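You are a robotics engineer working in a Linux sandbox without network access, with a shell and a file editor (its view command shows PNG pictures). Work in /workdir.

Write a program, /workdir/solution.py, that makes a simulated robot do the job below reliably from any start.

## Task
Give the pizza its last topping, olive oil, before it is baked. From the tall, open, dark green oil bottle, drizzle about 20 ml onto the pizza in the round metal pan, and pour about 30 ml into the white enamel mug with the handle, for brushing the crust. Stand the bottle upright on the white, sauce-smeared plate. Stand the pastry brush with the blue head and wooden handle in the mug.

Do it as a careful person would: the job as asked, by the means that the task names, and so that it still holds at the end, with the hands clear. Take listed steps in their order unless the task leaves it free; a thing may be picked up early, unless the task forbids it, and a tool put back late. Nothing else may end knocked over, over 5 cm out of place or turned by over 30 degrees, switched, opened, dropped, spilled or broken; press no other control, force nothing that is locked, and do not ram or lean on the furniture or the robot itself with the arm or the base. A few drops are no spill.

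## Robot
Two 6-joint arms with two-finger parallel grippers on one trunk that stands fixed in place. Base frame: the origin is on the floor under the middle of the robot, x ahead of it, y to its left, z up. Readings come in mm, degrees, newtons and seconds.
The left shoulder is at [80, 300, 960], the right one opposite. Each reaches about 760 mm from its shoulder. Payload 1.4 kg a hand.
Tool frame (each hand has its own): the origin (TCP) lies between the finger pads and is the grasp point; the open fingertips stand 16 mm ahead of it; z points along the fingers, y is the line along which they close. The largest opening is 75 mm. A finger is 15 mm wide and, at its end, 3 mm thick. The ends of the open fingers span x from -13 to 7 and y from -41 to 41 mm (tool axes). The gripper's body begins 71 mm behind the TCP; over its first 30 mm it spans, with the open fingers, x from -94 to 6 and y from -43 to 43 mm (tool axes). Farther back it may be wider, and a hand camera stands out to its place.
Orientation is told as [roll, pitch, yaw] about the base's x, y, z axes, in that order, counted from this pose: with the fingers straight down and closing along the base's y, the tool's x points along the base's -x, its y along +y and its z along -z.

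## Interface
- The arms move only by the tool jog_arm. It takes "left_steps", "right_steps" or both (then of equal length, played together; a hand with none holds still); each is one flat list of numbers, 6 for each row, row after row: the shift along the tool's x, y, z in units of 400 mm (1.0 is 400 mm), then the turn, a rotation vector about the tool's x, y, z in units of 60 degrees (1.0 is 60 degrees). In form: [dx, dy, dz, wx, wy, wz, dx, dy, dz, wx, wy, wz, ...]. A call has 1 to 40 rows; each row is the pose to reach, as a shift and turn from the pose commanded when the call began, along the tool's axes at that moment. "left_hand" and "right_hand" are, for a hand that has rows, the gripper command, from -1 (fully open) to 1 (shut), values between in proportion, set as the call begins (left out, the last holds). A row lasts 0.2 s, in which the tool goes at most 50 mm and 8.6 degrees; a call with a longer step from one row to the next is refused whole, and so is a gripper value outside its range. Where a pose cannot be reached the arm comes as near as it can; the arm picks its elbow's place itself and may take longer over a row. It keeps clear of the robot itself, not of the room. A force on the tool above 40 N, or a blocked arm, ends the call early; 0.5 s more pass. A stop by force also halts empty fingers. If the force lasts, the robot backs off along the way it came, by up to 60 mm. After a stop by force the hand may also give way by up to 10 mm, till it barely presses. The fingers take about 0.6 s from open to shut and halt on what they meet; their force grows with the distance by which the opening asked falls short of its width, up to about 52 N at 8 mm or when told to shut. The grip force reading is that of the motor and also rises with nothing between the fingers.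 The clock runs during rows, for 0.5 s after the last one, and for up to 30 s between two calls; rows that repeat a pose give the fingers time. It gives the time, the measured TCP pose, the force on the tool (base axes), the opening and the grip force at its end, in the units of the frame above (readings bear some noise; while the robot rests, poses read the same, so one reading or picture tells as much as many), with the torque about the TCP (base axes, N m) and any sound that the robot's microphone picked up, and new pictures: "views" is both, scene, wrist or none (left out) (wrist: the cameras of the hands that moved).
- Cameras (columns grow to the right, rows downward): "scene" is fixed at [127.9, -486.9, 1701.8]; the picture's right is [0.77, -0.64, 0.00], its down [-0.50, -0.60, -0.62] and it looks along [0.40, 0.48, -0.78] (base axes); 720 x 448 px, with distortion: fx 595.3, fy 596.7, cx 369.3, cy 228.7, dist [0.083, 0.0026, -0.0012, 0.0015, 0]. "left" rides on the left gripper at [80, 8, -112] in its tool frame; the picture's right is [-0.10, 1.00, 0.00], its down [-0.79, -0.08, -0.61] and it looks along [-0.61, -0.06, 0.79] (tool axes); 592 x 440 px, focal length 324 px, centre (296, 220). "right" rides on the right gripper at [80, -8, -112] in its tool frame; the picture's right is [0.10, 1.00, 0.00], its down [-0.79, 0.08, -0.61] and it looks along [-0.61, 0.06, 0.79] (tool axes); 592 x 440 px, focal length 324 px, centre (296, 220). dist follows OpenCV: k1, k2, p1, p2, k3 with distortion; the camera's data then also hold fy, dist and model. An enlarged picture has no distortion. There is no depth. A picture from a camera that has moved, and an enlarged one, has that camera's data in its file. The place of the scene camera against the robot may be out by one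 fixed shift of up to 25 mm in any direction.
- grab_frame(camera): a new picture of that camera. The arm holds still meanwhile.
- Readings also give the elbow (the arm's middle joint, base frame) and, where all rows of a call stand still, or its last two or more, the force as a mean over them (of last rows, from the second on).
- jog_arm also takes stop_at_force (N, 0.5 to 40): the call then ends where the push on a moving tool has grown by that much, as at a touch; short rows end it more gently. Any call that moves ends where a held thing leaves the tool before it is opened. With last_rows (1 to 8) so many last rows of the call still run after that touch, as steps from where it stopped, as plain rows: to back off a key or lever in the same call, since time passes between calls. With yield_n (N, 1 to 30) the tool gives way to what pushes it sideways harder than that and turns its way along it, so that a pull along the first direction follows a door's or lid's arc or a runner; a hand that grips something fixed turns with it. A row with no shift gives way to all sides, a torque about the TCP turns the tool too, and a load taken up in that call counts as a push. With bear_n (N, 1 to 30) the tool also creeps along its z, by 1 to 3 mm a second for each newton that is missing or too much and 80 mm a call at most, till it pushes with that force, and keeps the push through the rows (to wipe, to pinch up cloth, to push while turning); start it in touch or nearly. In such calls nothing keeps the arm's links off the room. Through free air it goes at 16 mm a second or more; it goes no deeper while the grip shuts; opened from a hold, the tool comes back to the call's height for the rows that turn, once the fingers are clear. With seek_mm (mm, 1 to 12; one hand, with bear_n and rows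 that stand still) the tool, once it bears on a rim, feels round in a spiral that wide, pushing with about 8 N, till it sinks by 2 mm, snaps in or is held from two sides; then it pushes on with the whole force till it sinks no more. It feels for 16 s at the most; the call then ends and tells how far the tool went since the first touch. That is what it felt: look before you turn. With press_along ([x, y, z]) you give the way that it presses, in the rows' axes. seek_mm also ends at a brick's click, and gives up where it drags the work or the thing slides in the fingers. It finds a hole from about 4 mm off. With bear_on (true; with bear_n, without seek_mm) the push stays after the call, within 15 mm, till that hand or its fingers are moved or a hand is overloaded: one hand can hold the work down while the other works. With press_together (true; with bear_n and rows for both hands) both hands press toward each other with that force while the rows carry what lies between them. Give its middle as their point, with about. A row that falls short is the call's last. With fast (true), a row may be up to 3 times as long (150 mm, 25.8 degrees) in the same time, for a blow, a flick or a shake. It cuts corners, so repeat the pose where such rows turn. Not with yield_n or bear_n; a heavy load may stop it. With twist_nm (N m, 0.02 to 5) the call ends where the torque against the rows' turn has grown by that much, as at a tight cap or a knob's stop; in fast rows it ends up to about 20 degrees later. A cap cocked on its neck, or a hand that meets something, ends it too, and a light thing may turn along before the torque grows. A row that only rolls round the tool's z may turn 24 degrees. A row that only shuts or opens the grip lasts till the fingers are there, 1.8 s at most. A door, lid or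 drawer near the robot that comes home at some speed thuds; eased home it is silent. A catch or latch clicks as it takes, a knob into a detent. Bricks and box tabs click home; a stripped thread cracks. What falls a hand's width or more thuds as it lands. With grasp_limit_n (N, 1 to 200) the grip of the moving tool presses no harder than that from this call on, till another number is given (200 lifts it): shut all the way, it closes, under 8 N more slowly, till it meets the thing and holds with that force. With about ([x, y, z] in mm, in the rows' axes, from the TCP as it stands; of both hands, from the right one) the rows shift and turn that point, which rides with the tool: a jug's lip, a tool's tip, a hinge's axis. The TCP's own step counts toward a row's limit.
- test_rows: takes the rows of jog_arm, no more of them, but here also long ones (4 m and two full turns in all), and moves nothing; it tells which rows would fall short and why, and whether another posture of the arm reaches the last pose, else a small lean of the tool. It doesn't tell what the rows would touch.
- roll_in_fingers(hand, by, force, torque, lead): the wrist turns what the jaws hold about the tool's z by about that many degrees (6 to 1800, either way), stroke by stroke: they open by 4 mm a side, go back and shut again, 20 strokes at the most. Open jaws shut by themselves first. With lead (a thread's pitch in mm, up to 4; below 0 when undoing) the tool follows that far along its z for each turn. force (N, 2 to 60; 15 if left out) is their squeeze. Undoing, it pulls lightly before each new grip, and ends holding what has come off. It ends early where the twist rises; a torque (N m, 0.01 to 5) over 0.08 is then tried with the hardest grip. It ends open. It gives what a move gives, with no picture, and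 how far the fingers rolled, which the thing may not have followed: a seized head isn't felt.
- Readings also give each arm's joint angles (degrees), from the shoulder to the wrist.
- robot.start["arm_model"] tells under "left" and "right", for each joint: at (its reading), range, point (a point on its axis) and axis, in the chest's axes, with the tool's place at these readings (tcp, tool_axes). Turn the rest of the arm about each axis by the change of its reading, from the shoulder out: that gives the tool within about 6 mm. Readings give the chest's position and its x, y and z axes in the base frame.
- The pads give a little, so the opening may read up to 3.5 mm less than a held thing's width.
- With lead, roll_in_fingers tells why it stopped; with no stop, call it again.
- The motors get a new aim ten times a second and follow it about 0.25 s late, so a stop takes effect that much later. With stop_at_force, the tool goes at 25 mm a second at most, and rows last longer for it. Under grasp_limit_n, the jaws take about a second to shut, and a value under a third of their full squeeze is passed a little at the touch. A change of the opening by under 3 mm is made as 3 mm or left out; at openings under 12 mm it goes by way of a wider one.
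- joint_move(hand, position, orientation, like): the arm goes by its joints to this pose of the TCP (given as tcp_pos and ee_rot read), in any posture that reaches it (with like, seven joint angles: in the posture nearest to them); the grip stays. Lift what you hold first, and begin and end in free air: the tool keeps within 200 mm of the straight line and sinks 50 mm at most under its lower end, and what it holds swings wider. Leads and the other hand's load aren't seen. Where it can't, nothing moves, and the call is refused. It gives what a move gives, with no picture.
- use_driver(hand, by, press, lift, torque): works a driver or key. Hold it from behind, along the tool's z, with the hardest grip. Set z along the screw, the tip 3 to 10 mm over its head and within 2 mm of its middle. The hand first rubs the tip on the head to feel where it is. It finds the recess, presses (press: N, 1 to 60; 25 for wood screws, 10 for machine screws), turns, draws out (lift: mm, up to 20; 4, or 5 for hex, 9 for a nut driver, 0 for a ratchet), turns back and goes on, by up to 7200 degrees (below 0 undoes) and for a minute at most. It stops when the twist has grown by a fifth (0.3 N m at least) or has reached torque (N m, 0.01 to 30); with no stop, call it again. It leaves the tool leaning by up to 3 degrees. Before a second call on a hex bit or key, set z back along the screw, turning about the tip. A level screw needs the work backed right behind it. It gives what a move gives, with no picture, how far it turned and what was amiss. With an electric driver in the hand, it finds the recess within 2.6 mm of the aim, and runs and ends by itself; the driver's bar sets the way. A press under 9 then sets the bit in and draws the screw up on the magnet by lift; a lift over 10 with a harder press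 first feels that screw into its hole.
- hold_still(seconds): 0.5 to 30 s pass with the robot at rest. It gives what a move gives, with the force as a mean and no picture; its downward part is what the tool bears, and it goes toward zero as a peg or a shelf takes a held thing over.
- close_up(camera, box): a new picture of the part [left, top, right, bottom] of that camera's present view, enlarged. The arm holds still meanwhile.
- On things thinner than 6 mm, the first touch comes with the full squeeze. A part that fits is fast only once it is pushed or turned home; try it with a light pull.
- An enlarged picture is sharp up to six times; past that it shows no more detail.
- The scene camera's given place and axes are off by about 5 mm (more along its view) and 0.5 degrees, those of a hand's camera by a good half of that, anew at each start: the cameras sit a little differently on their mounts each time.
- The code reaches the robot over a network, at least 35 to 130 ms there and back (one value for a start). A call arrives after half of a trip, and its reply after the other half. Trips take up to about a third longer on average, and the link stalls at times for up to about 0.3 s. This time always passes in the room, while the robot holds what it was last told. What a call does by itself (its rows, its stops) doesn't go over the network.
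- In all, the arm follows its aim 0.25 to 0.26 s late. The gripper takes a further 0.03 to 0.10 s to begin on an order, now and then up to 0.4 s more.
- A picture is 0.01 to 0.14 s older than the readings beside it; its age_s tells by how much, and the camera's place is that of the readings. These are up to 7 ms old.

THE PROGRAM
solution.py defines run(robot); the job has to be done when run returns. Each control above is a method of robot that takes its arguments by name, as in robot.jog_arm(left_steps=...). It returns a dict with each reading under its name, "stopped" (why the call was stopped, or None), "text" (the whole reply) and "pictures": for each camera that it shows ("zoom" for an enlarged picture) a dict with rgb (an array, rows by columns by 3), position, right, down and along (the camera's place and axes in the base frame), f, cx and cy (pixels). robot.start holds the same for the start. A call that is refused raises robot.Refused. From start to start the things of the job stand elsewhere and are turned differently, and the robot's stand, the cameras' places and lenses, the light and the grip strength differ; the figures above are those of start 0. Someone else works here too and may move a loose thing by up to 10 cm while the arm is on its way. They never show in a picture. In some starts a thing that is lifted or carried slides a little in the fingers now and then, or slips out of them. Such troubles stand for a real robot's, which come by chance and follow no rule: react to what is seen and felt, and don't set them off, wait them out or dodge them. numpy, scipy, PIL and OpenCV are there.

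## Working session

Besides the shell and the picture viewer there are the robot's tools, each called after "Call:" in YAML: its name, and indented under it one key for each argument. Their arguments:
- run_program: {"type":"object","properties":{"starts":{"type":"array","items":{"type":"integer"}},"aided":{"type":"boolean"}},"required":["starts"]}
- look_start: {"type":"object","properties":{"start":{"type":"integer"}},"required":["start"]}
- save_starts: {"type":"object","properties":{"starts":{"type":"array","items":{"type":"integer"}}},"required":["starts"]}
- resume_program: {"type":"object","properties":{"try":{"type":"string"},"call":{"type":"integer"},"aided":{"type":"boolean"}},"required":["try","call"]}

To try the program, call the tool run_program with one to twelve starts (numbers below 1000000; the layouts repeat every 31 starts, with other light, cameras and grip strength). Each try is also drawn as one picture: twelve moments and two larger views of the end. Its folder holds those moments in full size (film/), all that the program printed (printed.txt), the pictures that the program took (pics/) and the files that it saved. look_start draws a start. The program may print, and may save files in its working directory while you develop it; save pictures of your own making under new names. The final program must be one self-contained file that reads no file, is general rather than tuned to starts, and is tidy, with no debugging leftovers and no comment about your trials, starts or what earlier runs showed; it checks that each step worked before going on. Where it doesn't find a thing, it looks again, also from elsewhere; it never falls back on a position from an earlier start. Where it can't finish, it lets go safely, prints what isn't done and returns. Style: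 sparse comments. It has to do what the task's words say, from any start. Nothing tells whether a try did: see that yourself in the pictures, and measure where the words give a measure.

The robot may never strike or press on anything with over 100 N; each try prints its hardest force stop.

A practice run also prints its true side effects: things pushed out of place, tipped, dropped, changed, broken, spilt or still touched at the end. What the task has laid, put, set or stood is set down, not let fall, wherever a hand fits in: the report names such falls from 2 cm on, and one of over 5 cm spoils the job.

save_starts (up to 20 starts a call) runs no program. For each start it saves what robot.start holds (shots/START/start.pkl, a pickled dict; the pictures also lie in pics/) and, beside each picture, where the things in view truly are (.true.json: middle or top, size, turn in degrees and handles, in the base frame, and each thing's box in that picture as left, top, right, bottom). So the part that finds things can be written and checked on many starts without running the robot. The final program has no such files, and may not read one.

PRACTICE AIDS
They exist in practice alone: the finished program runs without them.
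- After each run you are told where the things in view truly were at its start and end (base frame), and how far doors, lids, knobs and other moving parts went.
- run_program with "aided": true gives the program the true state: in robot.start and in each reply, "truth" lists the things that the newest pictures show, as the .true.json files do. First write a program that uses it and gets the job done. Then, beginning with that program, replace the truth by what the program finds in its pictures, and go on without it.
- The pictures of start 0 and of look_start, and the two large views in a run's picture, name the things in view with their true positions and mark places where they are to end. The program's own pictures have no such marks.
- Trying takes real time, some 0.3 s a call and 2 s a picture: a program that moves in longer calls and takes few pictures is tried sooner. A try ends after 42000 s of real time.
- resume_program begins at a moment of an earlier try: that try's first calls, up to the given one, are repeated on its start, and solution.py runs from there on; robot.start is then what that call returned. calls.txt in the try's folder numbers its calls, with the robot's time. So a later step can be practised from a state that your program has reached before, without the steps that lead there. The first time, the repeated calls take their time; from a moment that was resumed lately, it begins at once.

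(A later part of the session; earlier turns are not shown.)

```bash
cd /workdir; cat src/carry.py; cat src/job.py
```

```text
# For what is carried: its spheres, its weight and the height of its centre; the fingers' opening beside it; its outline.
LOADS = {"bottle": (BOTTLE_BALLS, 8.9, 108.0), "brush": (BRUSH_BALLS, 0.0, 0.0)}
OPENINGS = {"bottle": 75.0, "brush": BRUSH_GAP}
OUTLINES = {"bottle": np.vstack([ring(np.zeros(3), 16.0 * k, 6 * k + 1) for k in range(4)]),
            "brush": np.array([[u, v, 0.0] for u in range(-110, 111, 10) for v in range(-24, 25, 12)])}


class Carrier(Bench):
    """Takes, carries and sets down one thing at a time."""

    def __init__(self, robot):
        super().__init__(robot)
        self.holder, self.load, self.missing = None, None, None
        # The load's pose in the tool, where it came from, the steps to its grip, and its true frame in the one used for these.
        self.inside, self.home, self.steps, self.frame = None, None, None, None

    @staticmethod
    def touch_down(arm, T):
        """Sink from this pose till the fingertips stand on the table, and again once they are nearly shut."""
        depths = iter(np.arange(8.0, 45.0, 6.0))
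        for width in (BRUSH_GAP, 26.0):
            if width < arm.gap - 3.0:
                arm.open(width)
            for depth in depths:
                before = arm.tool()[2, 3]
                arm.glide(shifted(-depth * UP) @ T, speed=0.2, ease=2)
                if before - arm.tool()[2, 3] < 2.0 and arm.miss()[2] < -9.0:
                    break

    def pick(self, arm, name, steps, widths, face=np.eye(4)):
        """Go in through the steps and shut the fingers; True if they hold the thing."""
        if not self.reach(arm, name, steps, OPENINGS[name]):
            return False
        if name == "brush":
            self.touch_down(arm, self.at[name] @ steps[-1])
        arm.open(0.0, rows=6)
        if not widths[0] < arm.gap < widths[1]:
            arm.open(OPENINGS[name])
            self.withdraw(arm, steps_at(self.at[name], steps))
            self.locate(name)
            return False
        self.holder, self.load, self.home, self.frame = arm, name, self.at.pop(name) @ face, inv(face)
        self.steps = steps_at(self.frame, steps)
        self.inside = inv(self.steps[-1])
        arm.hold(self.inside, *LOADS[name])
        return True

    def lift(self, by):
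        arm = self.holder
        arm.aim = arm.joints()
        arm.glide(shifted(by * UP) @ arm.pose_at(arm.aim), speed=0.25, ease=6)
        if self.load == "bottle":
            arm.weigh()

    def set_down(self, out):
        """Lower the load to the last of these tool poses, hand its weight over, let go and leave along them."""
        arm, T = self.holder, out[-1]
        arm.glide(shifted(CARRY * UP) @ T, speed=0.3)
        arm.settle()
        arm.glide(shifted(-4.0 * UP) @ T, speed=0.2)
        if arm.weight:
            arm.weight *= 0.4
            arm.follow([arm.aim], ease=6, rest=2)
        sunk = T[2, 3] - arm.tool()[2, 3]
        if sunk > 25.0:
            arm.weight /= 0.4
            arm.glide(shifted(90.0 * UP) @ T, speed=0.4)
            raise Failure(f"found nothing under the {self.load}")
        self.at[self.load], self.holder = T @ self.inside @ self.frame, None
        arm.unload()
        arm.glide(shifted(-sunk * UP) @ T, speed=0.2, ease=6)
        arm.settle(tries=2)
        arm.open(OPENINGS[self.load], rows=5)
        self.withdraw(arm, out)

    def free_places(self, name, start, moves):
        """(cost, pose) of places for a thing, by the clutter under its outline where it did not lie at the start."""
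        outline, posts = OUTLINES[name], self.posts(name)[:, :3]
        if name == "bottle":
            posts = np.vstack([posts, np.c_[apply(self.at["brush"], BRUSH_BALLS[:, :3])[:, :2], BRUSH_BALLS[:, 3]]])
        for dx, dy, turn in moves:
            goal = shifted([dx, dy, 0.0]) @ start @ standing([0, 0, 0, turn])
            points = apply(goal, outline)
            new = np.linalg.norm(points[:, None] - apply(start, outline), axis=2).min(1) > 8.0
            room = np.linalg.norm(points[:, None, :2] - posts[:, :2], axis=2) - posts[:, 2]
            if (room.min(1) > np.where(new, 0.0, -14.0)).all():
                yield 1.5 * (self.clutter(points) * new).mean() + math.hypot(dx, dy) / 500.0 + abs(turn) / 600.0, goal

    def shift(self, name, moves, grips, widths, benefit):
        """Move a thing that lies badly for its use to a better place; False if there is none."""
        start, options = self.at[name], []
        places = list(self.free_places(name, start, moves))
        for arm in self.arms:
            space = self.low_space(arm, name, OPENINGS[name] if name == "brush" else None)
            usable = [(cost, steps) for cost, steps in grips if ease(space, steps_at(start, steps)) > 0.0]
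            for cost, goal in places if usable else ():
                carry = functools.cache(functools.partial(lambda *what: choose(carry_options(*what)), space, start, goal, usable))
                rate = lambda enough, carry=carry, goal=goal: min(worth(carry()), benefit(goal)) if worth(carry()) > enough else -1.0
                options.append((cost, rate, (arm, carry, goal)))
        best = choose(options)
        if best:
            arm, carry, goal = best[1]
            if self.pick(arm, name, carry()[1], widths):
                self.lift(CARRY)
                self.set_down(steps_at(goal, self.steps))
        return bool(best)

    def put_back(self):
        """Leave the load where it was taken, or near there if something has come in the way."""
        arm = self.holder
        for name in list(self.at):
            if np.linalg.norm((self.at[name] - self.home)[:2, 3]) < (335.0 if name == "pan" else 240.0):
                self.locate(name)
        space = self.low_space(arm, None, OPENINGS[self.load] if self.load == "brush" else None)
        moves = itertools.product(range(-90, 91, 30), range(-120, 121, 30), range(-40, 41, 20))
        options = [(cost, *landing(space, stand, self.inside, self.steps))
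                   for cost, stand in self.free_places(self.load, self.home, moves)]
        best = choose(options)
        if not best and self.load == "bottle":
            best = choose(plate_options(space, self.at["plate"][:3, 3], self.inside))
        if not best:
            raise Failure(f"no free place for the {self.load}")
        down, out = best[1]
        self.travel(self.other(arm), REST)
        self.travel(arm, arm.solve(down[0])[0])
        arm.glide(down[1], speed=0.4)
        self.set_down(out)

    def hover(self, name, plan):
        """Bring the load to the first of the tool poses that plan() chooses, with the other camera on the vessel.

        Gives the vessel's pose for which the choice was made, and the choice."""
        arm = self.holder
        for _ in range(4):
            planned, best = self.at[name], plan()
            if not best:
                raise Failure(f"the {name} is out of reach")
            poses = best[1][0]
            sides = [heading_of(poses[0][:, 1]) + turn for turn in (0.0, 180.0)]
            goals = [arm.solve(T)[0] for T in poses]
            if not any(self.meet(arm, goals, self.sight(name), *view) for view in (
                    (*SIGHTS[name][1:], (sides, 40.0)), ((45.0, 14.0), (480.0, 90.0), None))):
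                raise Failure(f"no view of the {name}")
            if self.still_there(name, [self.other(arm)], planned):
                return planned, best[1]
            if self.lost:
                self.locate(name)
        raise Failure(f"the {name} does not stay in its place")

    def back_off(self, arm):
        """Leave the things on the table: upward with a load, else back along the fingers."""
        T, (back, up) = arm.pose_at(arm.aim), (0.0, 100.0) if arm is self.holder else (80.0, 25.0)
        if arm.spheres(arm.aim)[:, 2].min() < self.table + 200.0 or self.space(arm).room(arm.aim) < 0.0:
            paths = (arm.line(T, shifted(part * up * UP) @ T @ shifted(-part * back * UP)) for part in (1.0, 0.6, 0.3))
            arm.follow(next(filter(None, paths), [arm.aim]), speed=0.4)

    def rest(self):
        for arm in sorted(self.arms, key=lambda arm: -arm.told[2, 3]):
            self.travel(arm, REST)

    def recover(self):
        """After a mishap: empty the hands safely, rest the arms and find again what was lost."""
        self.mishaps += 1
        if self.table is None:
            return
        if self.holder:
            arm = self.holder
            now = arm.tool() @ self.inside
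            below = standing([*now[:2, 3], self.home[2, 3], heading_of(now[:, 0])])
            if arm.gap < EMPTY:
                self.at[self.load], self.missing, self.holder = below, self.load, None
                arm.unload()
                arm.follow([arm.aim], ease=4)
            elif now[2, 3] < self.table + 40.0:
                self.set_down(landing(None, below, self.inside, self.steps)[1][1])
            else:
                self.back_off(arm)
                self.put_back()
        for arm in self.arms:
            arm.open(min(75.0, arm.gap + BRUSH_GAP))
            self.back_off(arm)
            arm.open(75.0)
        self.rest()
        if self.missing:
            self.locate(self.missing)
            self.missing = None


DOSES = {"pan": 20.0, "mug": 30.0}
# The strokes on the pizza: how far short of its middle, and how far aside.
LINES = np.array([[-45.0, 0.0], [25.0, -45.0], [25.0, 45.0], [50.0, 0.0], [-20.0, -45.0], [-20.0, 45.0]])
OIL_WEIGHT = 0.009


def extra_tilt(amount):
    """Degrees past the onset at which one stroke gives this many millilitres."""
    return 1.6 + (max(amount, 0.8) / 3.1) ** (1 / 2.3)


class Job(Carrier):
    def __init__(self, robot):
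        super().__init__(robot)
        # The bottle's pose in the tool as last seen, its label's print, and the headings and heights from which to gauge.
        self.seen, self.print, self.angles = None, None, [(108.0, 150.0), (122.0, 185.0), (96.0, 165.0), (130.0, 135.0)]
        # Millilitres in the bottle at first and at the last gauging; the stroke that is not gauged yet; the tilt's error.
        self.full, self.volume, self.unbooked, self.bias = None, None, None, 0.0
        self.strokes, self.tips = {name: [] for name in DOSES}, {}

    def later_worth(self, arm, grip):
        """How well both pours and the landing go with this grip."""
        space = self.low_space(arm, "bottle")
        with holding(arm, inv(grip), *LOADS["bottle"]):
            value = worth(choose(plate_options(space, self.at["plate"][:3, 3], inv(grip)))) + 0.15
            for name in DOSES:
                if value > -0.5:
                    value = min(value, worth(choose(tipping_options(space, name, self.at[name][:3, 3], inv(grip), 84.0))) + 0.45)
        return value

    def take_bottle(self):
        for attempt in range(7):
            grips = [(arm, side_grip(pitch)) for arm in self.arms for pitch in (12.0, 16.0, 20.0, 23.0)]
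            grips = [(arm, grip, value) for arm, grip in grips for value in [self.later_worth(arm, grip)] if value > -0.5]
            if not grips:
                raise Failure("no arm reaches the pizza, the mug and the plate with the bottle")

            def best_grasp(B):
                found = [(choose(grasp_options(self.low_space(arm, "bottle"), B, grip)), arm, value) for arm, grip, value in grips]
                return max(((min(worth(way), value) + 0.1 * (worth(way) + value), arm, way) for way, arm, value in found),
                           key=lambda option: option[0])

            value, arm, way = best_grasp(self.at["bottle"])
            moves = itertools.product(range(-60, 121, 30), range(-120, 121, 30), (0.0, -22.0, 22.0, -45.0, 45.0))
            if worth(way) < 0.15 and attempt < 4 and self.shift(
                    "bottle", moves, list(neck_grips()), (20.0, 34.0), lambda B: best_grasp(B)[0] - max(0.0, value)):
                continue
            if way is None:
                break
            if self.pick(arm, "bottle", way[1][0], (55.0, 67.0), way[1][1]):
                self.print = None
                return self.lift(100.0)
        raise Failure("could not take the bottle")

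    def gauge(self):
        """Show the bottle to the other camera: notes how it sits in the hand, and gives the oil in it."""
        arm, eye, s = self.holder, self.other(self.holder), SIDE[self.holder.hand]
        B = standing([480.0, 0.0, self.table + 110.0, 65.0 * s])
        for turn, height in self.angles * 2:
            q, target = arm.solve(B @ inv(self.inside))[0], apply(B, height * UP)
            if self.meet(arm, [q], target, (25.0, 3.0), (275.0, 25.0), ([turn * s], 6.0)):
                arm.follow([q], rest=3)
                views = [self.picture(eye, target, zoom, True) for zoom in (1.0, 2.0)[bool(self.print):]]
                if self.print:
                    found, score = fit_held(self.print.score, views, arm.tool() @ self.seen, self.frame, 45, False)
                else:
                    found, score = fit_held(bottle_score, views, arm.tool() @ self.inside, self.frame, 30, True)
                if score > (0.45 if self.print else 0.2):
                    self.refit(inv(arm.tool()) @ found)
                    level = oil_level(views[-1], found @ self.frame, np.arange(70.0, 215.0, 0.2))
                    volume = level and volume_under(UP, level)
                    if volume and (self.volume is None or -9.0 < self.volume - volume < 70.0):
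                        self.print = self.print or Print(views[-1], found @ self.frame)
                        return volume
            self.angles.append(self.angles.pop(0))
        raise Failure("cannot see the oil's level")

    def refit(self, seen):
        """Follow a slide of the bottle between the fingers."""
        middle, turn = GRIP_HEIGHT * UP, rotvec(self.inside[:3, :3].T @ seen[:3, :3])[1]
        self.seen, slide = seen, (apply(inv(self.inside) @ seen, middle) - middle) * [1, 0, 1]
        if np.linalg.norm(slide) > 2.0 or abs(turn) > 0.6:
            self.inside = self.inside @ pose(ry(turn), middle + slide) @ shifted(-middle)
            self.holder.hold(self.inside, BOTTLE_BALLS, self.holder.weight, LOADS["bottle"][2])

    def has_slid(self):
        grip = inv(self.inside)
        return np.linalg.norm((grip - self.steps[-1])[:3, 3]) > 24.0 or angle(grip, self.steps[-1]) > 7.0

    def measure(self):
        """Gauge the bottle, and book what the last stroke took from it."""
        volume = self.gauge()
        if self.unbooked:
            (name, extra), amount = self.unbooked, self.volume - volume
            self.strokes[name].append(amount)
            self.bias += 0.7 * (extra - extra_tilt(amount) - self.bias) - 0.08
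            self.holder.weight -= OIL_WEIGHT * amount
        self.full, self.volume, self.unbooked = self.full or volume, volume, None

    def stroke(self, name, extra):
        """Tip the bottle this far past the onset for a second, unless the vessel has moved by then."""
        arm, volume = self.holder, self.full - sum(map(sum, self.strokes.values()))
        line = LINES[len(self.strokes[name]) % len(LINES)] * (name == "pan")

        def plan():
            best = choose(tipping_options(self.low_space(arm), name, self.at[name][:3, 3], self.inside,
                                          onset_tilt(volume, 90.0), *line, self.tips.get(name)))
            return best and (best[0], ([best[1].at(*stage) @ inv(self.inside) for stage in best[1].stages()], best[1]))

        planned, (_, tip) = self.hover(name, plan)
        self.tips[name] = tip
        by, tilt = self.at[name] @ inv(planned), onset_tilt(volume, tip.spin) + extra
        joints = lambda tilt, across: arm.solve(by @ tip.at(tilt, across) @ inv(self.inside))[0]
        tilt_of = lambda T: math.degrees(math.acos(min(1.0, T[2] @ self.inside[:, 2])))
        first, last, roll = joints(tilt, -1.0), joints(tilt, 1.0), np.eye(6)[5]
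        roll /= tilt_of(arm.pose_at(first + roll)) - tilt_of(arm.pose_at(first))
        tilts, across = np.linspace(0.0, tilt - 20.0, 14), -1.0
        try:
            arm.follow([joints(t, across) for t in tilts] + [first - 9.0 * roll], speed=0.6, ease=5, rest=2)
            if self.still_there(name, [self.other(arm)], planned):
                late = tilt_of(arm.pose_at(arm.aim)) - tilt_of(arm.tool())
                time = np.arange(0.2, 3.7, 0.2)
                turns = np.interp(time, [0.0, 0.8, 1.4, 2.4, 3.2], [-9.0, late - 2.5, late, late, -9.0])
                self.unbooked, across = (name, extra), 1.0
                arm.play(first + np.outer(turns, roll) + np.outer(time / time[-1], last - first), rest=6)
        finally:
            back = tilts[tilts <= tilt_of(arm.tool())][::-1]
            arm.follow([joints(t, across * t / tilts[-1] if across > 0.0 else across) for t in back], speed=0.6)

    def dose(self, name):
        """Pour in strokes, gauging the bottle after each, till the amount is there."""
        for _ in range(20):
            if self.holder is None:
                self.take_bottle()
            if self.unbooked or not self.print:
                self.measure()
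            wanted = DOSES[name] - sum(self.strokes[name])
            if wanted < 0.1 * DOSES[name]:
                return print(f"{name}: {sum(self.strokes[name]):.1f} ml of oil")
            if self.has_slid():
                self.put_back()
            else:
                share = 0.5 if self.strokes[name] else 0.37
                self.stroke(name, extra_tilt(max(2.5, share * wanted)) + self.bias)
        raise Failure("the oil does not run")

    def put_bottle(self):
        if self.holder is None:
            self.take_bottle()
        arm, eye = self.holder, self.other(self.holder)
        for _ in range(4):
            planned, (down, out) = self.hover(
                "plate", lambda: choose(plate_options(self.low_space(arm), self.at["plate"][:3, 3], self.inside)))
            arm.glide(down[1], speed=0.4)
            if self.still_there("plate", [eye], planned):
                break
            arm.glide(down[0], speed=0.4)
        else:
            raise Failure("the plate does not stay in its place")
        self.set_down(steps_at(self.at["plate"] @ inv(planned), out))
        self.travel(arm, REST)
        self.locate("bottle")
        if np.linalg.norm((self.at["bottle"] - self.at["plate"])[:2, 3]) > 50.0:
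            raise Failure("the bottle is not on the plate")

    def take_brush(self):
        for attempt in range(7):
            options = []
            for arm in self.arms:
                spaces = self.low_space(arm, None, BRUSH_GAP), self.low_space(arm)
                for cost, steps in brush_grips((-58.0, -25.0), (0.0, -15.0, 15.0, -30.0, -42.0), (0.0, -10.0, 10.0)):
                    into = functools.cache(functools.partial(
                        lambda *what: worth(choose(mug_options(*what))), spaces[1], self.at["mug"][:3, 3], inv(steps[-1])))
                    options.append((cost, spaces[0], into, (arm, steps)))

            def best_grasp(K):
                def rate(space, into, steps, enough):
                    value = ease(space, steps_at(K, steps), enough)
                    return min(value, into()) if value > 0.0 else value
                return choose((cost, functools.partial(rate, space, into, way[1]), way) for cost, space, into, way in options)

            way = best_grasp(self.at["brush"])
            moves = itertools.product(range(-180, 61, 30), range(-90, 91, 30), range(-90, 91, 30))
            grips = list(brush_grips((15.0, -15.0), range(-60, 61, 10), range(-16, 17, 8)))
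            if worth(way) < 0.05 and attempt < 5 and self.shift(
                    "brush", moves, grips, (8.0, 24.0), lambda K: worth(best_grasp(K)) - max(0.0, worth(way))):
                continue
            if way is None:
                break
            arm, steps = way[1]
            if self.pick(arm, "brush", steps, (8.0, 24.0)):
                return self.withdraw(arm, steps_at(self.home, steps))
        raise Failure("could not take the brush")

    def put_brush(self):
        self.take_brush()
        arm, eye = self.holder, self.other(self.holder)

        def plan():
            with holding(arm, self.inside, NOTHING, 0.0):
                return choose(mug_options(self.low_space(arm), self.at["mug"][:3, 3], self.inside))

        for _ in range(4):
            planned, (poses, _) = self.hover("mug", plan)
            arm.settle()
            expected = arm.tool() @ self.inside
            found = fit_held_brush(self.picture(eye, self.sight("mug"), of_load=True), self.table, expected, inv(self.inside))
            if found is None:
                raise Failure("cannot see the brush in the hand")
            if np.linalg.norm(apply(found, BRUSH_TIP) - apply(expected, BRUSH_TIP)) < 12.0:
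                break
            self.inside = inv(arm.tool()) @ found
            arm.hold(self.inside, *LOADS["brush"])
        poses = steps_at(self.at["mug"] @ inv(planned), poses)
        arm.glide(poses[1], speed=0.4)
        arm.settle()
        arm.glide(poses[2], speed=0.3)
        arm.settle(2.5, 2)
        self.at["brush"], self.missing, self.holder = standing([*self.at["mug"][:2, 3], self.home[2, 3], 0.0]), "brush", None
        arm.unload()
        arm.open(50.0, rows=6)
        arm.glide(poses[3], speed=0.4)
        arm.open(75.0)
        self.travel(arm, REST)
        for n in range(4):
            target = self.sight("mug") + 30.0 * UP
            if n == 0 or self.watch(eye, target, (35.0, 10.0), (400.0, 50.0), ([n * 120.0], 40.0)):
                if brush_in_mug(self.picture(eye, target), self.at["mug"][:3, 3]):
                    self.missing = None
                    return
        raise Failure("the brush is not in the mug")


def run(robot):
    job = Job(robot)
    todo = [("find the things", job.survey), ("drizzle oil onto the pizza", lambda: job.dose("pan")),
            ("pour oil into the mug", lambda: job.dose("mug")), ("stand the bottle on the plate", job.put_bottle),
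            ("stand the brush in the mug", job.put_brush)]
    for attempt in range(10):
        try:
            if attempt:
                job.recover()
            while todo and attempt < 7:
                todo[0][1]()
                del todo[0]
            if job.table is not None:
                job.rest()
            break
        except (Failure, robot.Refused) as trouble:
            print("Trouble:", trouble)
    print("Not done: " + "; ".join(step for step, _ in todo) if todo else "Done.")
```

```bash
cd /workdir; cat src/bench.py; cat src/moves.py
```

```text
HIGH, LOW = 80.0, 38.0
MIDDLE, HALF = (560.0, 100.0), 620.0
THINGS = ("pan", "plate", "mug", "bottle", "brush")
POSTS = (("pan", 185.0, 46.0), ("plate", 101.0, 20.0), ("mug", 46.0, 80.0), ("mug", 78.0, 70.0),
         ("bottle", 39.0, 205.0), ("bottle", 16.0, 290.0))
# For each thing: the height to look at, and the camera's wished rise and distance.
SIGHTS = {"pan": (44.0, (50.0, 12.0), (480.0, 60.0)), "plate": (15.0, (45.0, 12.0), (400.0, 70.0)),
          "mug": (85.0, (50.0, 12.0), (340.0, 60.0)), "bottle": (140.0, (22.0, 9.0), (450.0, 50.0)),
          "brush": (5.0, (60.0, 12.0), (380.0, 60.0))}


class Bench:
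    """Both arms, and the poses of the things that stand on the table."""

    def __init__(self, robot):
        self.arms = [Arm(robot, hand) for hand in SIDE]
        self.table, self.at, self.clutter, self.lost, self.mishaps = None, {}, None, False, 0

    def other(self, arm):
        return self.arms[arm is self.arms[0]]

    def space(self, arm, busy=()):
        """Free air, beside the other arm as it is and as it will be (busy)."""
        other = self.other(arm)
        return Space(arm, self.table + HIGH, self.posts(), other, [other.aim, *busy], None)

    def low_space(self, arm, without=None, gap=None):
        return Space(arm, self.table + LOW, self.posts(without), self.other(arm), [], gap)

    def posts(self, without=None):
        return np.array([[*self.at[name][:2, 3], radius, self.table + top] for name, radius, top in POSTS
                         if name in self.at and name != without])

    def travel(self, arm, goal, make_room=True):
        """Go through free air to these joint angles; a held bottle stays upright."""
        if abs(arm.aim - goal).max() < 0.1:
            return
        other, loaded = self.other(arm), arm.weight > 2.0
        axis = unit(arm.held[-1, :3] - arm.held[0, :3]) if loaded else None
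        upright = lambda q: not loaded or fk(arm.hand, q)[2, :3] @ axis > 0.93
        path = self.space(arm).route(arm.aim, goal, allowed=upright)
        if path is None and make_room and not len(other.held):
            self.travel(other, REST, False)
            path = self.space(arm).route(arm.aim, goal, allowed=upright)
        if path is None:
            raise Failure(f"no free way for the {arm.hand} arm")
        arm.follow(path, speed=0.7 if loaded else 1.0, rest=1)

    def watch(self, eye, target, rise, far, headings=None, busy=(), seed=0):
        """Bring a camera to see the target, clear of the joint angles (busy) that the other arm will have."""
        other = self.other(eye)
        hidden = [sphere for q in busy or [other.aim] for sphere in other.spheres(q)
                  if np.linalg.norm(sphere[:3] - target) > sphere[3] + 25.0]
        if "bottle" in self.at and np.linalg.norm((self.at["bottle"][:3, 3] - target)[:2]) > 60.0:
            hidden += list(np.c_[apply(self.at["bottle"], BOTTLE_BALLS[:, :3]), BOTTLE_BALLS[:, 3] + 20.0])
        found = viewpoints(self.space(eye, busy), target, rise, far, headings, hidden, seed + 10 * self.mishaps)
        for q in itertools.islice(found, 0, 12, 3):
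            path = self.space(eye).route(eye.aim, q)
            if path:
                eye.follow(path, rest=1)
                return True
        return False

    def meet(self, arm, goals, *view):
        """Bring the arm to the first of its goals; tells whether the other one's camera has the view for all of them."""
        eye = self.other(arm)
        watching = self.watch(eye, *view, goals)
        if not watching:
            self.travel(eye, REST)
        before = eye.aim
        self.travel(arm, goals[0])
        return (watching and eye.aim is before) or self.watch(eye, *view, goals)

    def picture(self, eye, target, zoom=1.0, of_load=False):
        """A view without the other arm and, unless that is what is looked at, its load."""
        view, other = eye.look(target, zoom), self.other(eye)
        view.hide(other.spheres(other.aim)[len(other.held) * of_load:], apply(inv(view.T), target)[2])
        return view

    def sight(self, name):
        return np.array([*self.at[name][:2, 3], self.table + SIGHTS[name][0]])

    def recognise(self, name, views, half, middle=None):
        """The thing's pose within half (mm) of the middle, or else of its last place; None if it is not seen."""
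        middle = np.array([*(self.at[name][:2, 3] if middle is None else middle), self.table])
        near = half < 30.0
        if name == "brush":
            found, score = find_brush(views, middle, half, self.at[name] if near else None)
            return found if score > (0.4 if near else 0.33) else None
        if name == "bottle":
            found, score = fit_bottle(views, self.at[name], half, (-8.0, 0.0, 8.0)) if near else find_bottle(views, middle, half)
            return found if score > 0.28 else None
        feet = [foot for foot, _ in rim_candidates(name, views, middle, half, 3)] + [middle] * near
        foot, share = max((fit_rim(name, views, foot, 0.5) for foot in feet), key=lambda fit: fit[1])
        return shifted(foot) if share > 0.42 else None

    def round_of_views(self, arms, poses, go):
        views = []
        for arm, q in itertools.product(arms, poses):
            go(arm, q)
            views.append(arm.look())
        return views

    def survey(self):
        """Look over the table, calibrate both arms on what they see and find the things."""
        for arm in self.arms:
            rise(arm, 1085.0)
        for arm in sorted(self.arms, key=lambda arm: -abs(arm.told[1, 3])):
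            arm.follow([REST])
        views = []
        for poses in (SURVEY, SURVEY_AGAIN):
            views += self.round_of_views(self.arms, poses, lambda arm, q: arm.follow([q], rest=1))
            self.table = calibrate(self.arms, views, MIDDLE, HALF)
            for arm in self.arms:
                arm.aim = arm.joints()
            found = {name: self.recognise(name, views, HALF, MIDDLE) for name in THINGS}
            self.at = {name: T for name, T in found.items() if T is not None}
            if len(self.at) == len(THINGS):
                self.clutter = clutter_map(views, np.array([*MIDDLE, self.table]), HALF)
                return
        raise Failure("did not find the " + ", ".join(name for name in THINGS if name not in self.at))

    def locate(self, name):
        """Find a thing anew near its last place, from more and more sides."""
        views, target = [], self.sight(name)
        self.mishaps += 1
        eyes = sorted((arm for arm in self.arms if not len(arm.held)), key=lambda arm: np.linalg.norm(shoulder_of(arm.hand) - target))
        _, up, far = SIGHTS[name]
        for n in range(6):
            eye = eyes[n % len(eyes)]
            wish = ([n * 137.0], 45.0) if views else None
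            if self.watch(eye, target, up, (far[0] + 30.0 + 15.0 * n, far[1]), wish, seed=n):
                views.append(self.picture(eye, target))
                found = self.recognise(name, views[-3:], 140.0 + 30.0 * n) if len(views) > (name == "bottle") else None
                if found is not None:
                    self.at[name] = found
                    return
        raise Failure(f"lost sight of the {name}")

    def still_there(self, name, eyes, planned):
        """Look again and keep what is seen; tells whether a plan made for that pose still holds."""
        found = self.recognise(name, [self.picture(eye, self.sight(name)) for eye in eyes], 12.0)
        if found is not None:
            self.at[name] = found
        self.lost = found is None
        return not self.lost and np.linalg.norm((found - planned)[:2, 3]) < 16.0 and angle(found, planned) < 12.0

    def reach(self, arm, name, steps, gap):
        """Go through the steps (tool poses in the thing's frame), looking before each; False if the thing has moved."""
        planned, other = self.at[name], self.other(arm)
        goals = [arm.solve(planned @ step)[0] for step in steps]
        if name == "bottle":
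            sides = [heading_of((planned @ steps[-1])[:, 2]) + turn for turn in (-75.0, 75.0)]
            self.travel(arm, REST)
            eyes = [arm] + [other] * self.meet(arm, goals, self.sight(name), *SIGHTS[name][1:], (sides, 25.0))
        else:
            self.travel(other, REST)
            self.travel(arm, goals[0])
            eyes = [arm]
        for k, step in enumerate(steps[1:]):
            if not self.still_there(name, eyes, planned) or arm.solve(self.at[name] @ steps[-1])[1] < -3.0:
                self.withdraw(arm, [planned @ back for back in steps[:k + 1]])
                if self.lost:
                    self.locate(name)
                return False
            if gap < 75.0 and k == len(steps) - 2:
                arm.open(gap)
            arm.glide(self.at[name] @ step, speed=0.4)
            if name == "bottle" or k < len(steps) - 2:
                arm.settle()
        return True

    def withdraw(self, arm, poses):
        """Back along the poses from the last to the first, keeping the offset that the tool has from the last."""
        offset = arm.pose_at(arm.aim) @ inv(poses[-1])
        if len(poses) > 1:
            arm.follow([arm.solve(offset @ T)[0] for T in poses[-2::-1]], speed=0.5)
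        if arm.gap < 70.0 and not len(arm.held):
            arm.open(75.0)


GRIP_HEIGHT, NECK_HEIGHT, CARRY = 135.0, 255.0, 20.0
BOTTLE_BALLS = np.array([[0, 0, z, 39] for z in (36, 75, 115, 155, 190)] + [[0, 0, 238, 16], [0, 0, 274, 16]], float)
BRUSH_BALLS = np.array([[u, 0, 0, 18 if u > 40 else 12] for u in range(-92, 100, 22)], float)
BRUSH_TIP, BRUSH_GAP, PLATE_WELL = (103.0, 0.0, 0.0), 44.0, 9.0
# Where the lip goes: how far short of the vessel's middle, and how far to each side.
STROKES = {"pan": ((-45.0, 65.0), (-20.0, 65.0), (0.0, 65.0), (25.0, 65.0), (50.0, 65.0), (70.0, 60.0), (90.0, 45.0)),
           "mug": ((0.0, 0.0),)}


@contextlib.contextmanager
def holding(arm, inside, shape, weight, centre=0.0):
    """Plan as if the arm held a thing whose pose in the tool's frame is inside."""
    before = arm.weight, arm.centre, arm.held
    arm.hold(inside, shape, weight, centre)
    try:
        yield
    finally:
        arm.weight, arm.centre, arm.held = before


def ease(space, poses, enough=-99.0):
    """How comfortably the arm passes these tool poses: 1 is ample, under 0 is impossible."""
    least, before = 9.0, None
    for T in poses:
        q, room = space.arm.solve(T)
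        least = min(least, room / 12.0)
        if least > max(0.0, enough):
            least = min(least, (space.room(q) - 2.0) / 25.0, (84.0 - abs(q[4] - 90.0)) / 15.0)
        if least <= max(0.0, enough) or (before is not None and abs(q - before).max() > 60.0):
            return -1.0
        before = q
    return least


def choose(options):
    """The best of (cost, rate, result), where rate(enough) gives the ease; as (worth, result) or None."""
    best = None
    for cost, rate, result in sorted(options, key=lambda option: option[0]):
        enough = best[0] + cost if best else 0.0
        if enough >= 1.0:
            break
        value = min(1.0, rate(enough))
        if value > max(0.0, enough):
            best = (value - cost, result)
    return best


def worth(choice):
    return choice[0] if choice else -1.0


def steps_at(T, steps):
    return [T @ step for step in steps]


def side_grip(pitch):
    return pose(ry(pitch) @ FLANGE, [0.0, 0.0, GRIP_HEIGHT])


def way_in(grip, back):
    """Steps from above and behind a bottle to its grip; x is the way of approach."""
    return [shifted(by) @ grip for by in ([-back, 0, 70.0], [-62.0, 0, 5.0], [-30.0, 0, 0], [0, 0, 0])]


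def grasp_options(space, B, grip):
    for quarter, back in itertools.product(range(4), (100.0, 66.0)):
        face = standing([0, 0, 0, 90.0 * quarter])
        steps = steps_at(face, way_in(grip, back))
        yield (100.0 - back) / 150.0, functools.partial(ease, space, steps_at(B, steps)), (steps, face)


def landing(space, stand, inside, steps):
    """The rate and the tool poses for setting a held thing down at this pose, and for leaving back along the steps."""
    down = [stand @ shifted([-0.4 * height, 0.0, height]) @ inv(inside) for height in (100.0, 58.0, 0.0)]
    out = [stand @ step @ inv(inside @ steps[-1]) for step in steps]

    def rate(enough):
        with holding(space.arm, inside, NOTHING, 0.0):
            value = ease(space, out, enough)
        return min(value, ease(space, down[:2], enough), space.arm.solve(down[-1])[1] / 12.0) if value > 0.0 else value

    return rate, (down, out)


def plate_options(space, plate, inside):
    """Ways to stand the held bottle on the plate."""
    outward = unit((plate - shoulder_of(space.arm.hand)) * [1, 1, 0])
    for short, turn, back in itertools.product(np.arange(0.0, 29.0, 4.0), range(-70, 71, 10), (100.0, 66.0)):
        stand = standing([*(plate + PLATE_WELL * UP - short * outward), heading_of(outward) + turn])
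        yield short / 40.0 + abs(turn) / 400.0 + (100.0 - back) / 200.0, *landing(space, stand, inside, way_in(inv(inside), back))


class Tipping:
    """Poses of a bottle that tips toward heading, with its lip over the spot at the tilt where oil starts."""

    def __init__(self, hand, spot, aside, sweep, heading, spin, onset):
        self.hand, self.spot, self.aside, self.sweep = hand, spot, aside, sweep
        self.heading, self.spin, self.onset = heading, spin, onset

    def turn(self, tilt):
        return rz(self.heading) @ ry(tilt) @ rz(self.spin)

    def at(self, tilt, across):
        """Across (-1 to 1) turns about the shoulder, so that a stroke leaves the tilt alone."""
        pivot = self.spot + 12.0 * UP - self.turn(self.onset) @ UP * (TALL - GRIP_HEIGHT)
        raised = 105.0 * max(0.0, 1.0 - (tilt / (self.onset - 6.0)) ** 2)
        shoulder = shoulder_of(self.hand)
        swing = rz(math.degrees((self.aside + self.sweep * across) / np.linalg.norm((self.spot - shoulder)[:2])))
        B = pose(self.turn(tilt), pivot + raised * UP - self.turn(tilt) @ UP * GRIP_HEIGHT)
        return pose(swing, shoulder - swing @ shoulder) @ B

    def stages(self):
        """From upright to the deepest tilt, across, and back."""
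        stages = [(part, -1.0) for part in (0.0, 0.25, 0.5, 0.75, 0.92, 1.08)]
        stages += [(1.08, 1.0), (0.75, 1.0), (0.4, 0.5), (0.0, 0.0)] * bool(self.sweep)
        return [(part * self.onset, across) for part, across in stages]


def tipping_options(space, name, foot, inside, onset, wish=0.0, aside=0.0, like=None):
    """Ways to pour: best toward the other arm, like an earlier way, and wish mm short of the vessel's middle."""
    hand = space.arm.hand
    out = unit((foot - shoulder_of(hand)) * [1, 1, 0])
    for (short, sweep), height, side, turn, skew in itertools.product(
            STROKES[name], (125.0, 140.0, 160.0), (-90.0, 90.0), range(-60, 61, 12), (0.0, 8.0, 15.0, 30.0)):
        spot, spin = foot - short * out + height * UP, side * (1.0 - skew / 90.0)
        tip = Tipping(hand, spot, aside, sweep, heading_of(out) + turn - side, spin, onset)
        rate = lambda enough, tip=tip: ease(space, (tip.at(*stage) @ inv(inside) for stage in tip.stages()[::-1]), enough)
        cost = abs(short - wish) / 300.0 + (height - 125.0) / 250.0 + skew / 60.0 + abs(turn) / 1000.0 + 0.3 * (side * SIDE[hand] > 0.0)
        yield cost + (min(0.3, angle(tip.turn(90.0), like.turn(90.0)) / 40.0) if like else 0.0), rate, tip


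def neck_grips():
    for heading, pitch in itertools.product(range(0, 360, 15), (70.0, 55.0, 40.0, 25.0, 10.0)):
        grip = pose(rz(heading) @ ry(pitch) @ FLANGE, NECK_HEIGHT * UP)
        yield (70.0 - pitch) / 400.0, [grip @ shifted(-back * UP) for back in (100.0, 60.0, 0.0)]


def brush_grips(places, leans, rolls):
    """Steps, in the brush's frame, to grips on its handle that have the fingertips at the table."""
    for along, lean, roll, flip in itertools.product(places, leans, rolls, (0.0, 180.0)):
        R = rx(roll) @ ry(lean) @ rz(flip) @ DOWN
        tips = np.array([[-9.0, 0.0, 16.0], [4.0, 0.0, 16.0]]) @ R.T
        grip = pose(R, [along, 0.0, 8.0 * abs(math.sin(math.radians(roll))) - 6.0] - tips[tips[:, 2].argmin()])
        steps = [shifted(0.5 * back * (UP - R[:, 2])) @ grip for back in (100.0, 40.0, 0.0)]
        yield abs(along - places[0]) / 200.0 + abs(lean) / 180.0 + abs(roll) / 35.0, steps


def carry_options(space, start, goal, grips):
    """Ways to take a thing at start, carry it just off the table and leave it at goal."""
    turn = rotvec(start[:3, :3].T @ goal[:3, :3])
    way = [pose(start[:3, :3] @ turned(turn * t), start[:3, 3] * (1 - t) + goal[:3, 3] * t) for t in np.linspace(0, 1, 4)]
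    for cost, steps in grips:
        poses = [start @ steps[0], *(shifted(rise * UP) @ T @ steps[-1] for T in way for rise in (0.0, CARRY)), goal @ steps[0]]
        yield cost, functools.partial(ease, space, poses), steps


def mug_way(mug, heading, lean):
    """Brush poses on the way into the mug, the last one leaning on its rim."""
    R, out = rz(heading) @ ry(90.0 - lean), rz(heading)[:, 0]
    last = 76.0 * math.tan(math.radians(lean)) - 32.0
    return [pose(R, mug + side * out + rise * UP - 103.0 * R[:, 0]) for side, rise in ((0.0, 135.0), (0.3 * last, 80.0), (last, 8.0))]


def brush_in_mug(view, mug):
    poses = [mug_way(mug, heading, lean)[-1] for heading in range(0, 360, 5) for lean in (30.0, 34.0, 38.0, 42.0)]
    return max(brush_score(view, mug[2], K, mug[2] + 85.0) for K in poses) > 0.2


def mug_options(space, mug, inside):
    for heading, lean in itertools.product(range(0, 360, 10), (24.0, 30.0, 36.0)):
        poses = [K @ inv(inside) for K in mug_way(mug, heading, lean)]
        poses.append(shifted(25.0 * UP) @ poses[-1] @ shifted([0.0, 0.0, -60.0]))
        yield (lean - 24.0) / 40.0, functools.partial(ease, space, poses), (poses, None)


def viewpoints(space, target, rise, far, headings=None, hidden=(), seed=0):
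    """Joint angles from which the camera sees the target past the hidden spheres, best first.

    rise, far and headings, each as (wished, tolerance), tell where the camera lies from the target."""
    arm, random, count = space.arm, np.random.default_rng(seed), 6000
    spans = [random.normal(0.0, 1.3, count).clip(-3.0, 3.0) for _ in range(3)]
    up, reach = np.radians(rise[0] + rise[1] * spans[0]), far[0] + far[1] * spans[1]
    round_ = np.radians(random.choice(headings[0], count) + headings[1] * spans[2] if headings else random.uniform(0.0, 360.0, count))
    ways = np.c_[np.cos(up) * np.cos(round_), np.cos(up) * np.sin(round_), np.sin(up)]
    pixels = np.c_[random.uniform(-110.0, 110.0, count), random.uniform(85.0, 115.0, count) - HEIGHT / 2, np.full(count, FOCAL)]
    hidden = np.reshape(hidden, (-1, 4))
    along = np.clip(ways @ (hidden[:, :3] - target).T, 0.0, reach[:, None])
    clear = np.linalg.norm(target + along[..., None] * ways[:, None] - hidden[:, :3], axis=2) > hidden[:, 3]
    frame = lambda ahead, top: np.array([ahead, unit(np.cross(top, ahead)), np.cross(ahead, unit(np.cross(top, ahead)))]).T
    for k in np.argsort(spans[0] ** 2 + spans[1] ** 2 + spans[2] ** 2 * bool(headings) + (pixels[:, 0] / 150.0) ** 2):
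        if not clear[k].all():
            continue
        seen = frame(arm.mount[:3, :3] @ unit(pixels[k]), np.array([-1.0, 0.0, 0.0]))
        for roll in (0.0, -30.0, 30.0, -60.0, 60.0, -90.0, 90.0):
            R = frame(-ways[k], UP) @ rx(roll) @ seen.T
            T = pose(R, target + reach[k] * ways[k] - R @ arm.mount[:3, 3])
            q, room = arm.solve(T)
            if room > 3.0 and abs(q[4] - 90.0) < 72.0 and space.room(q) > 28.0:
                yield q
                break
```

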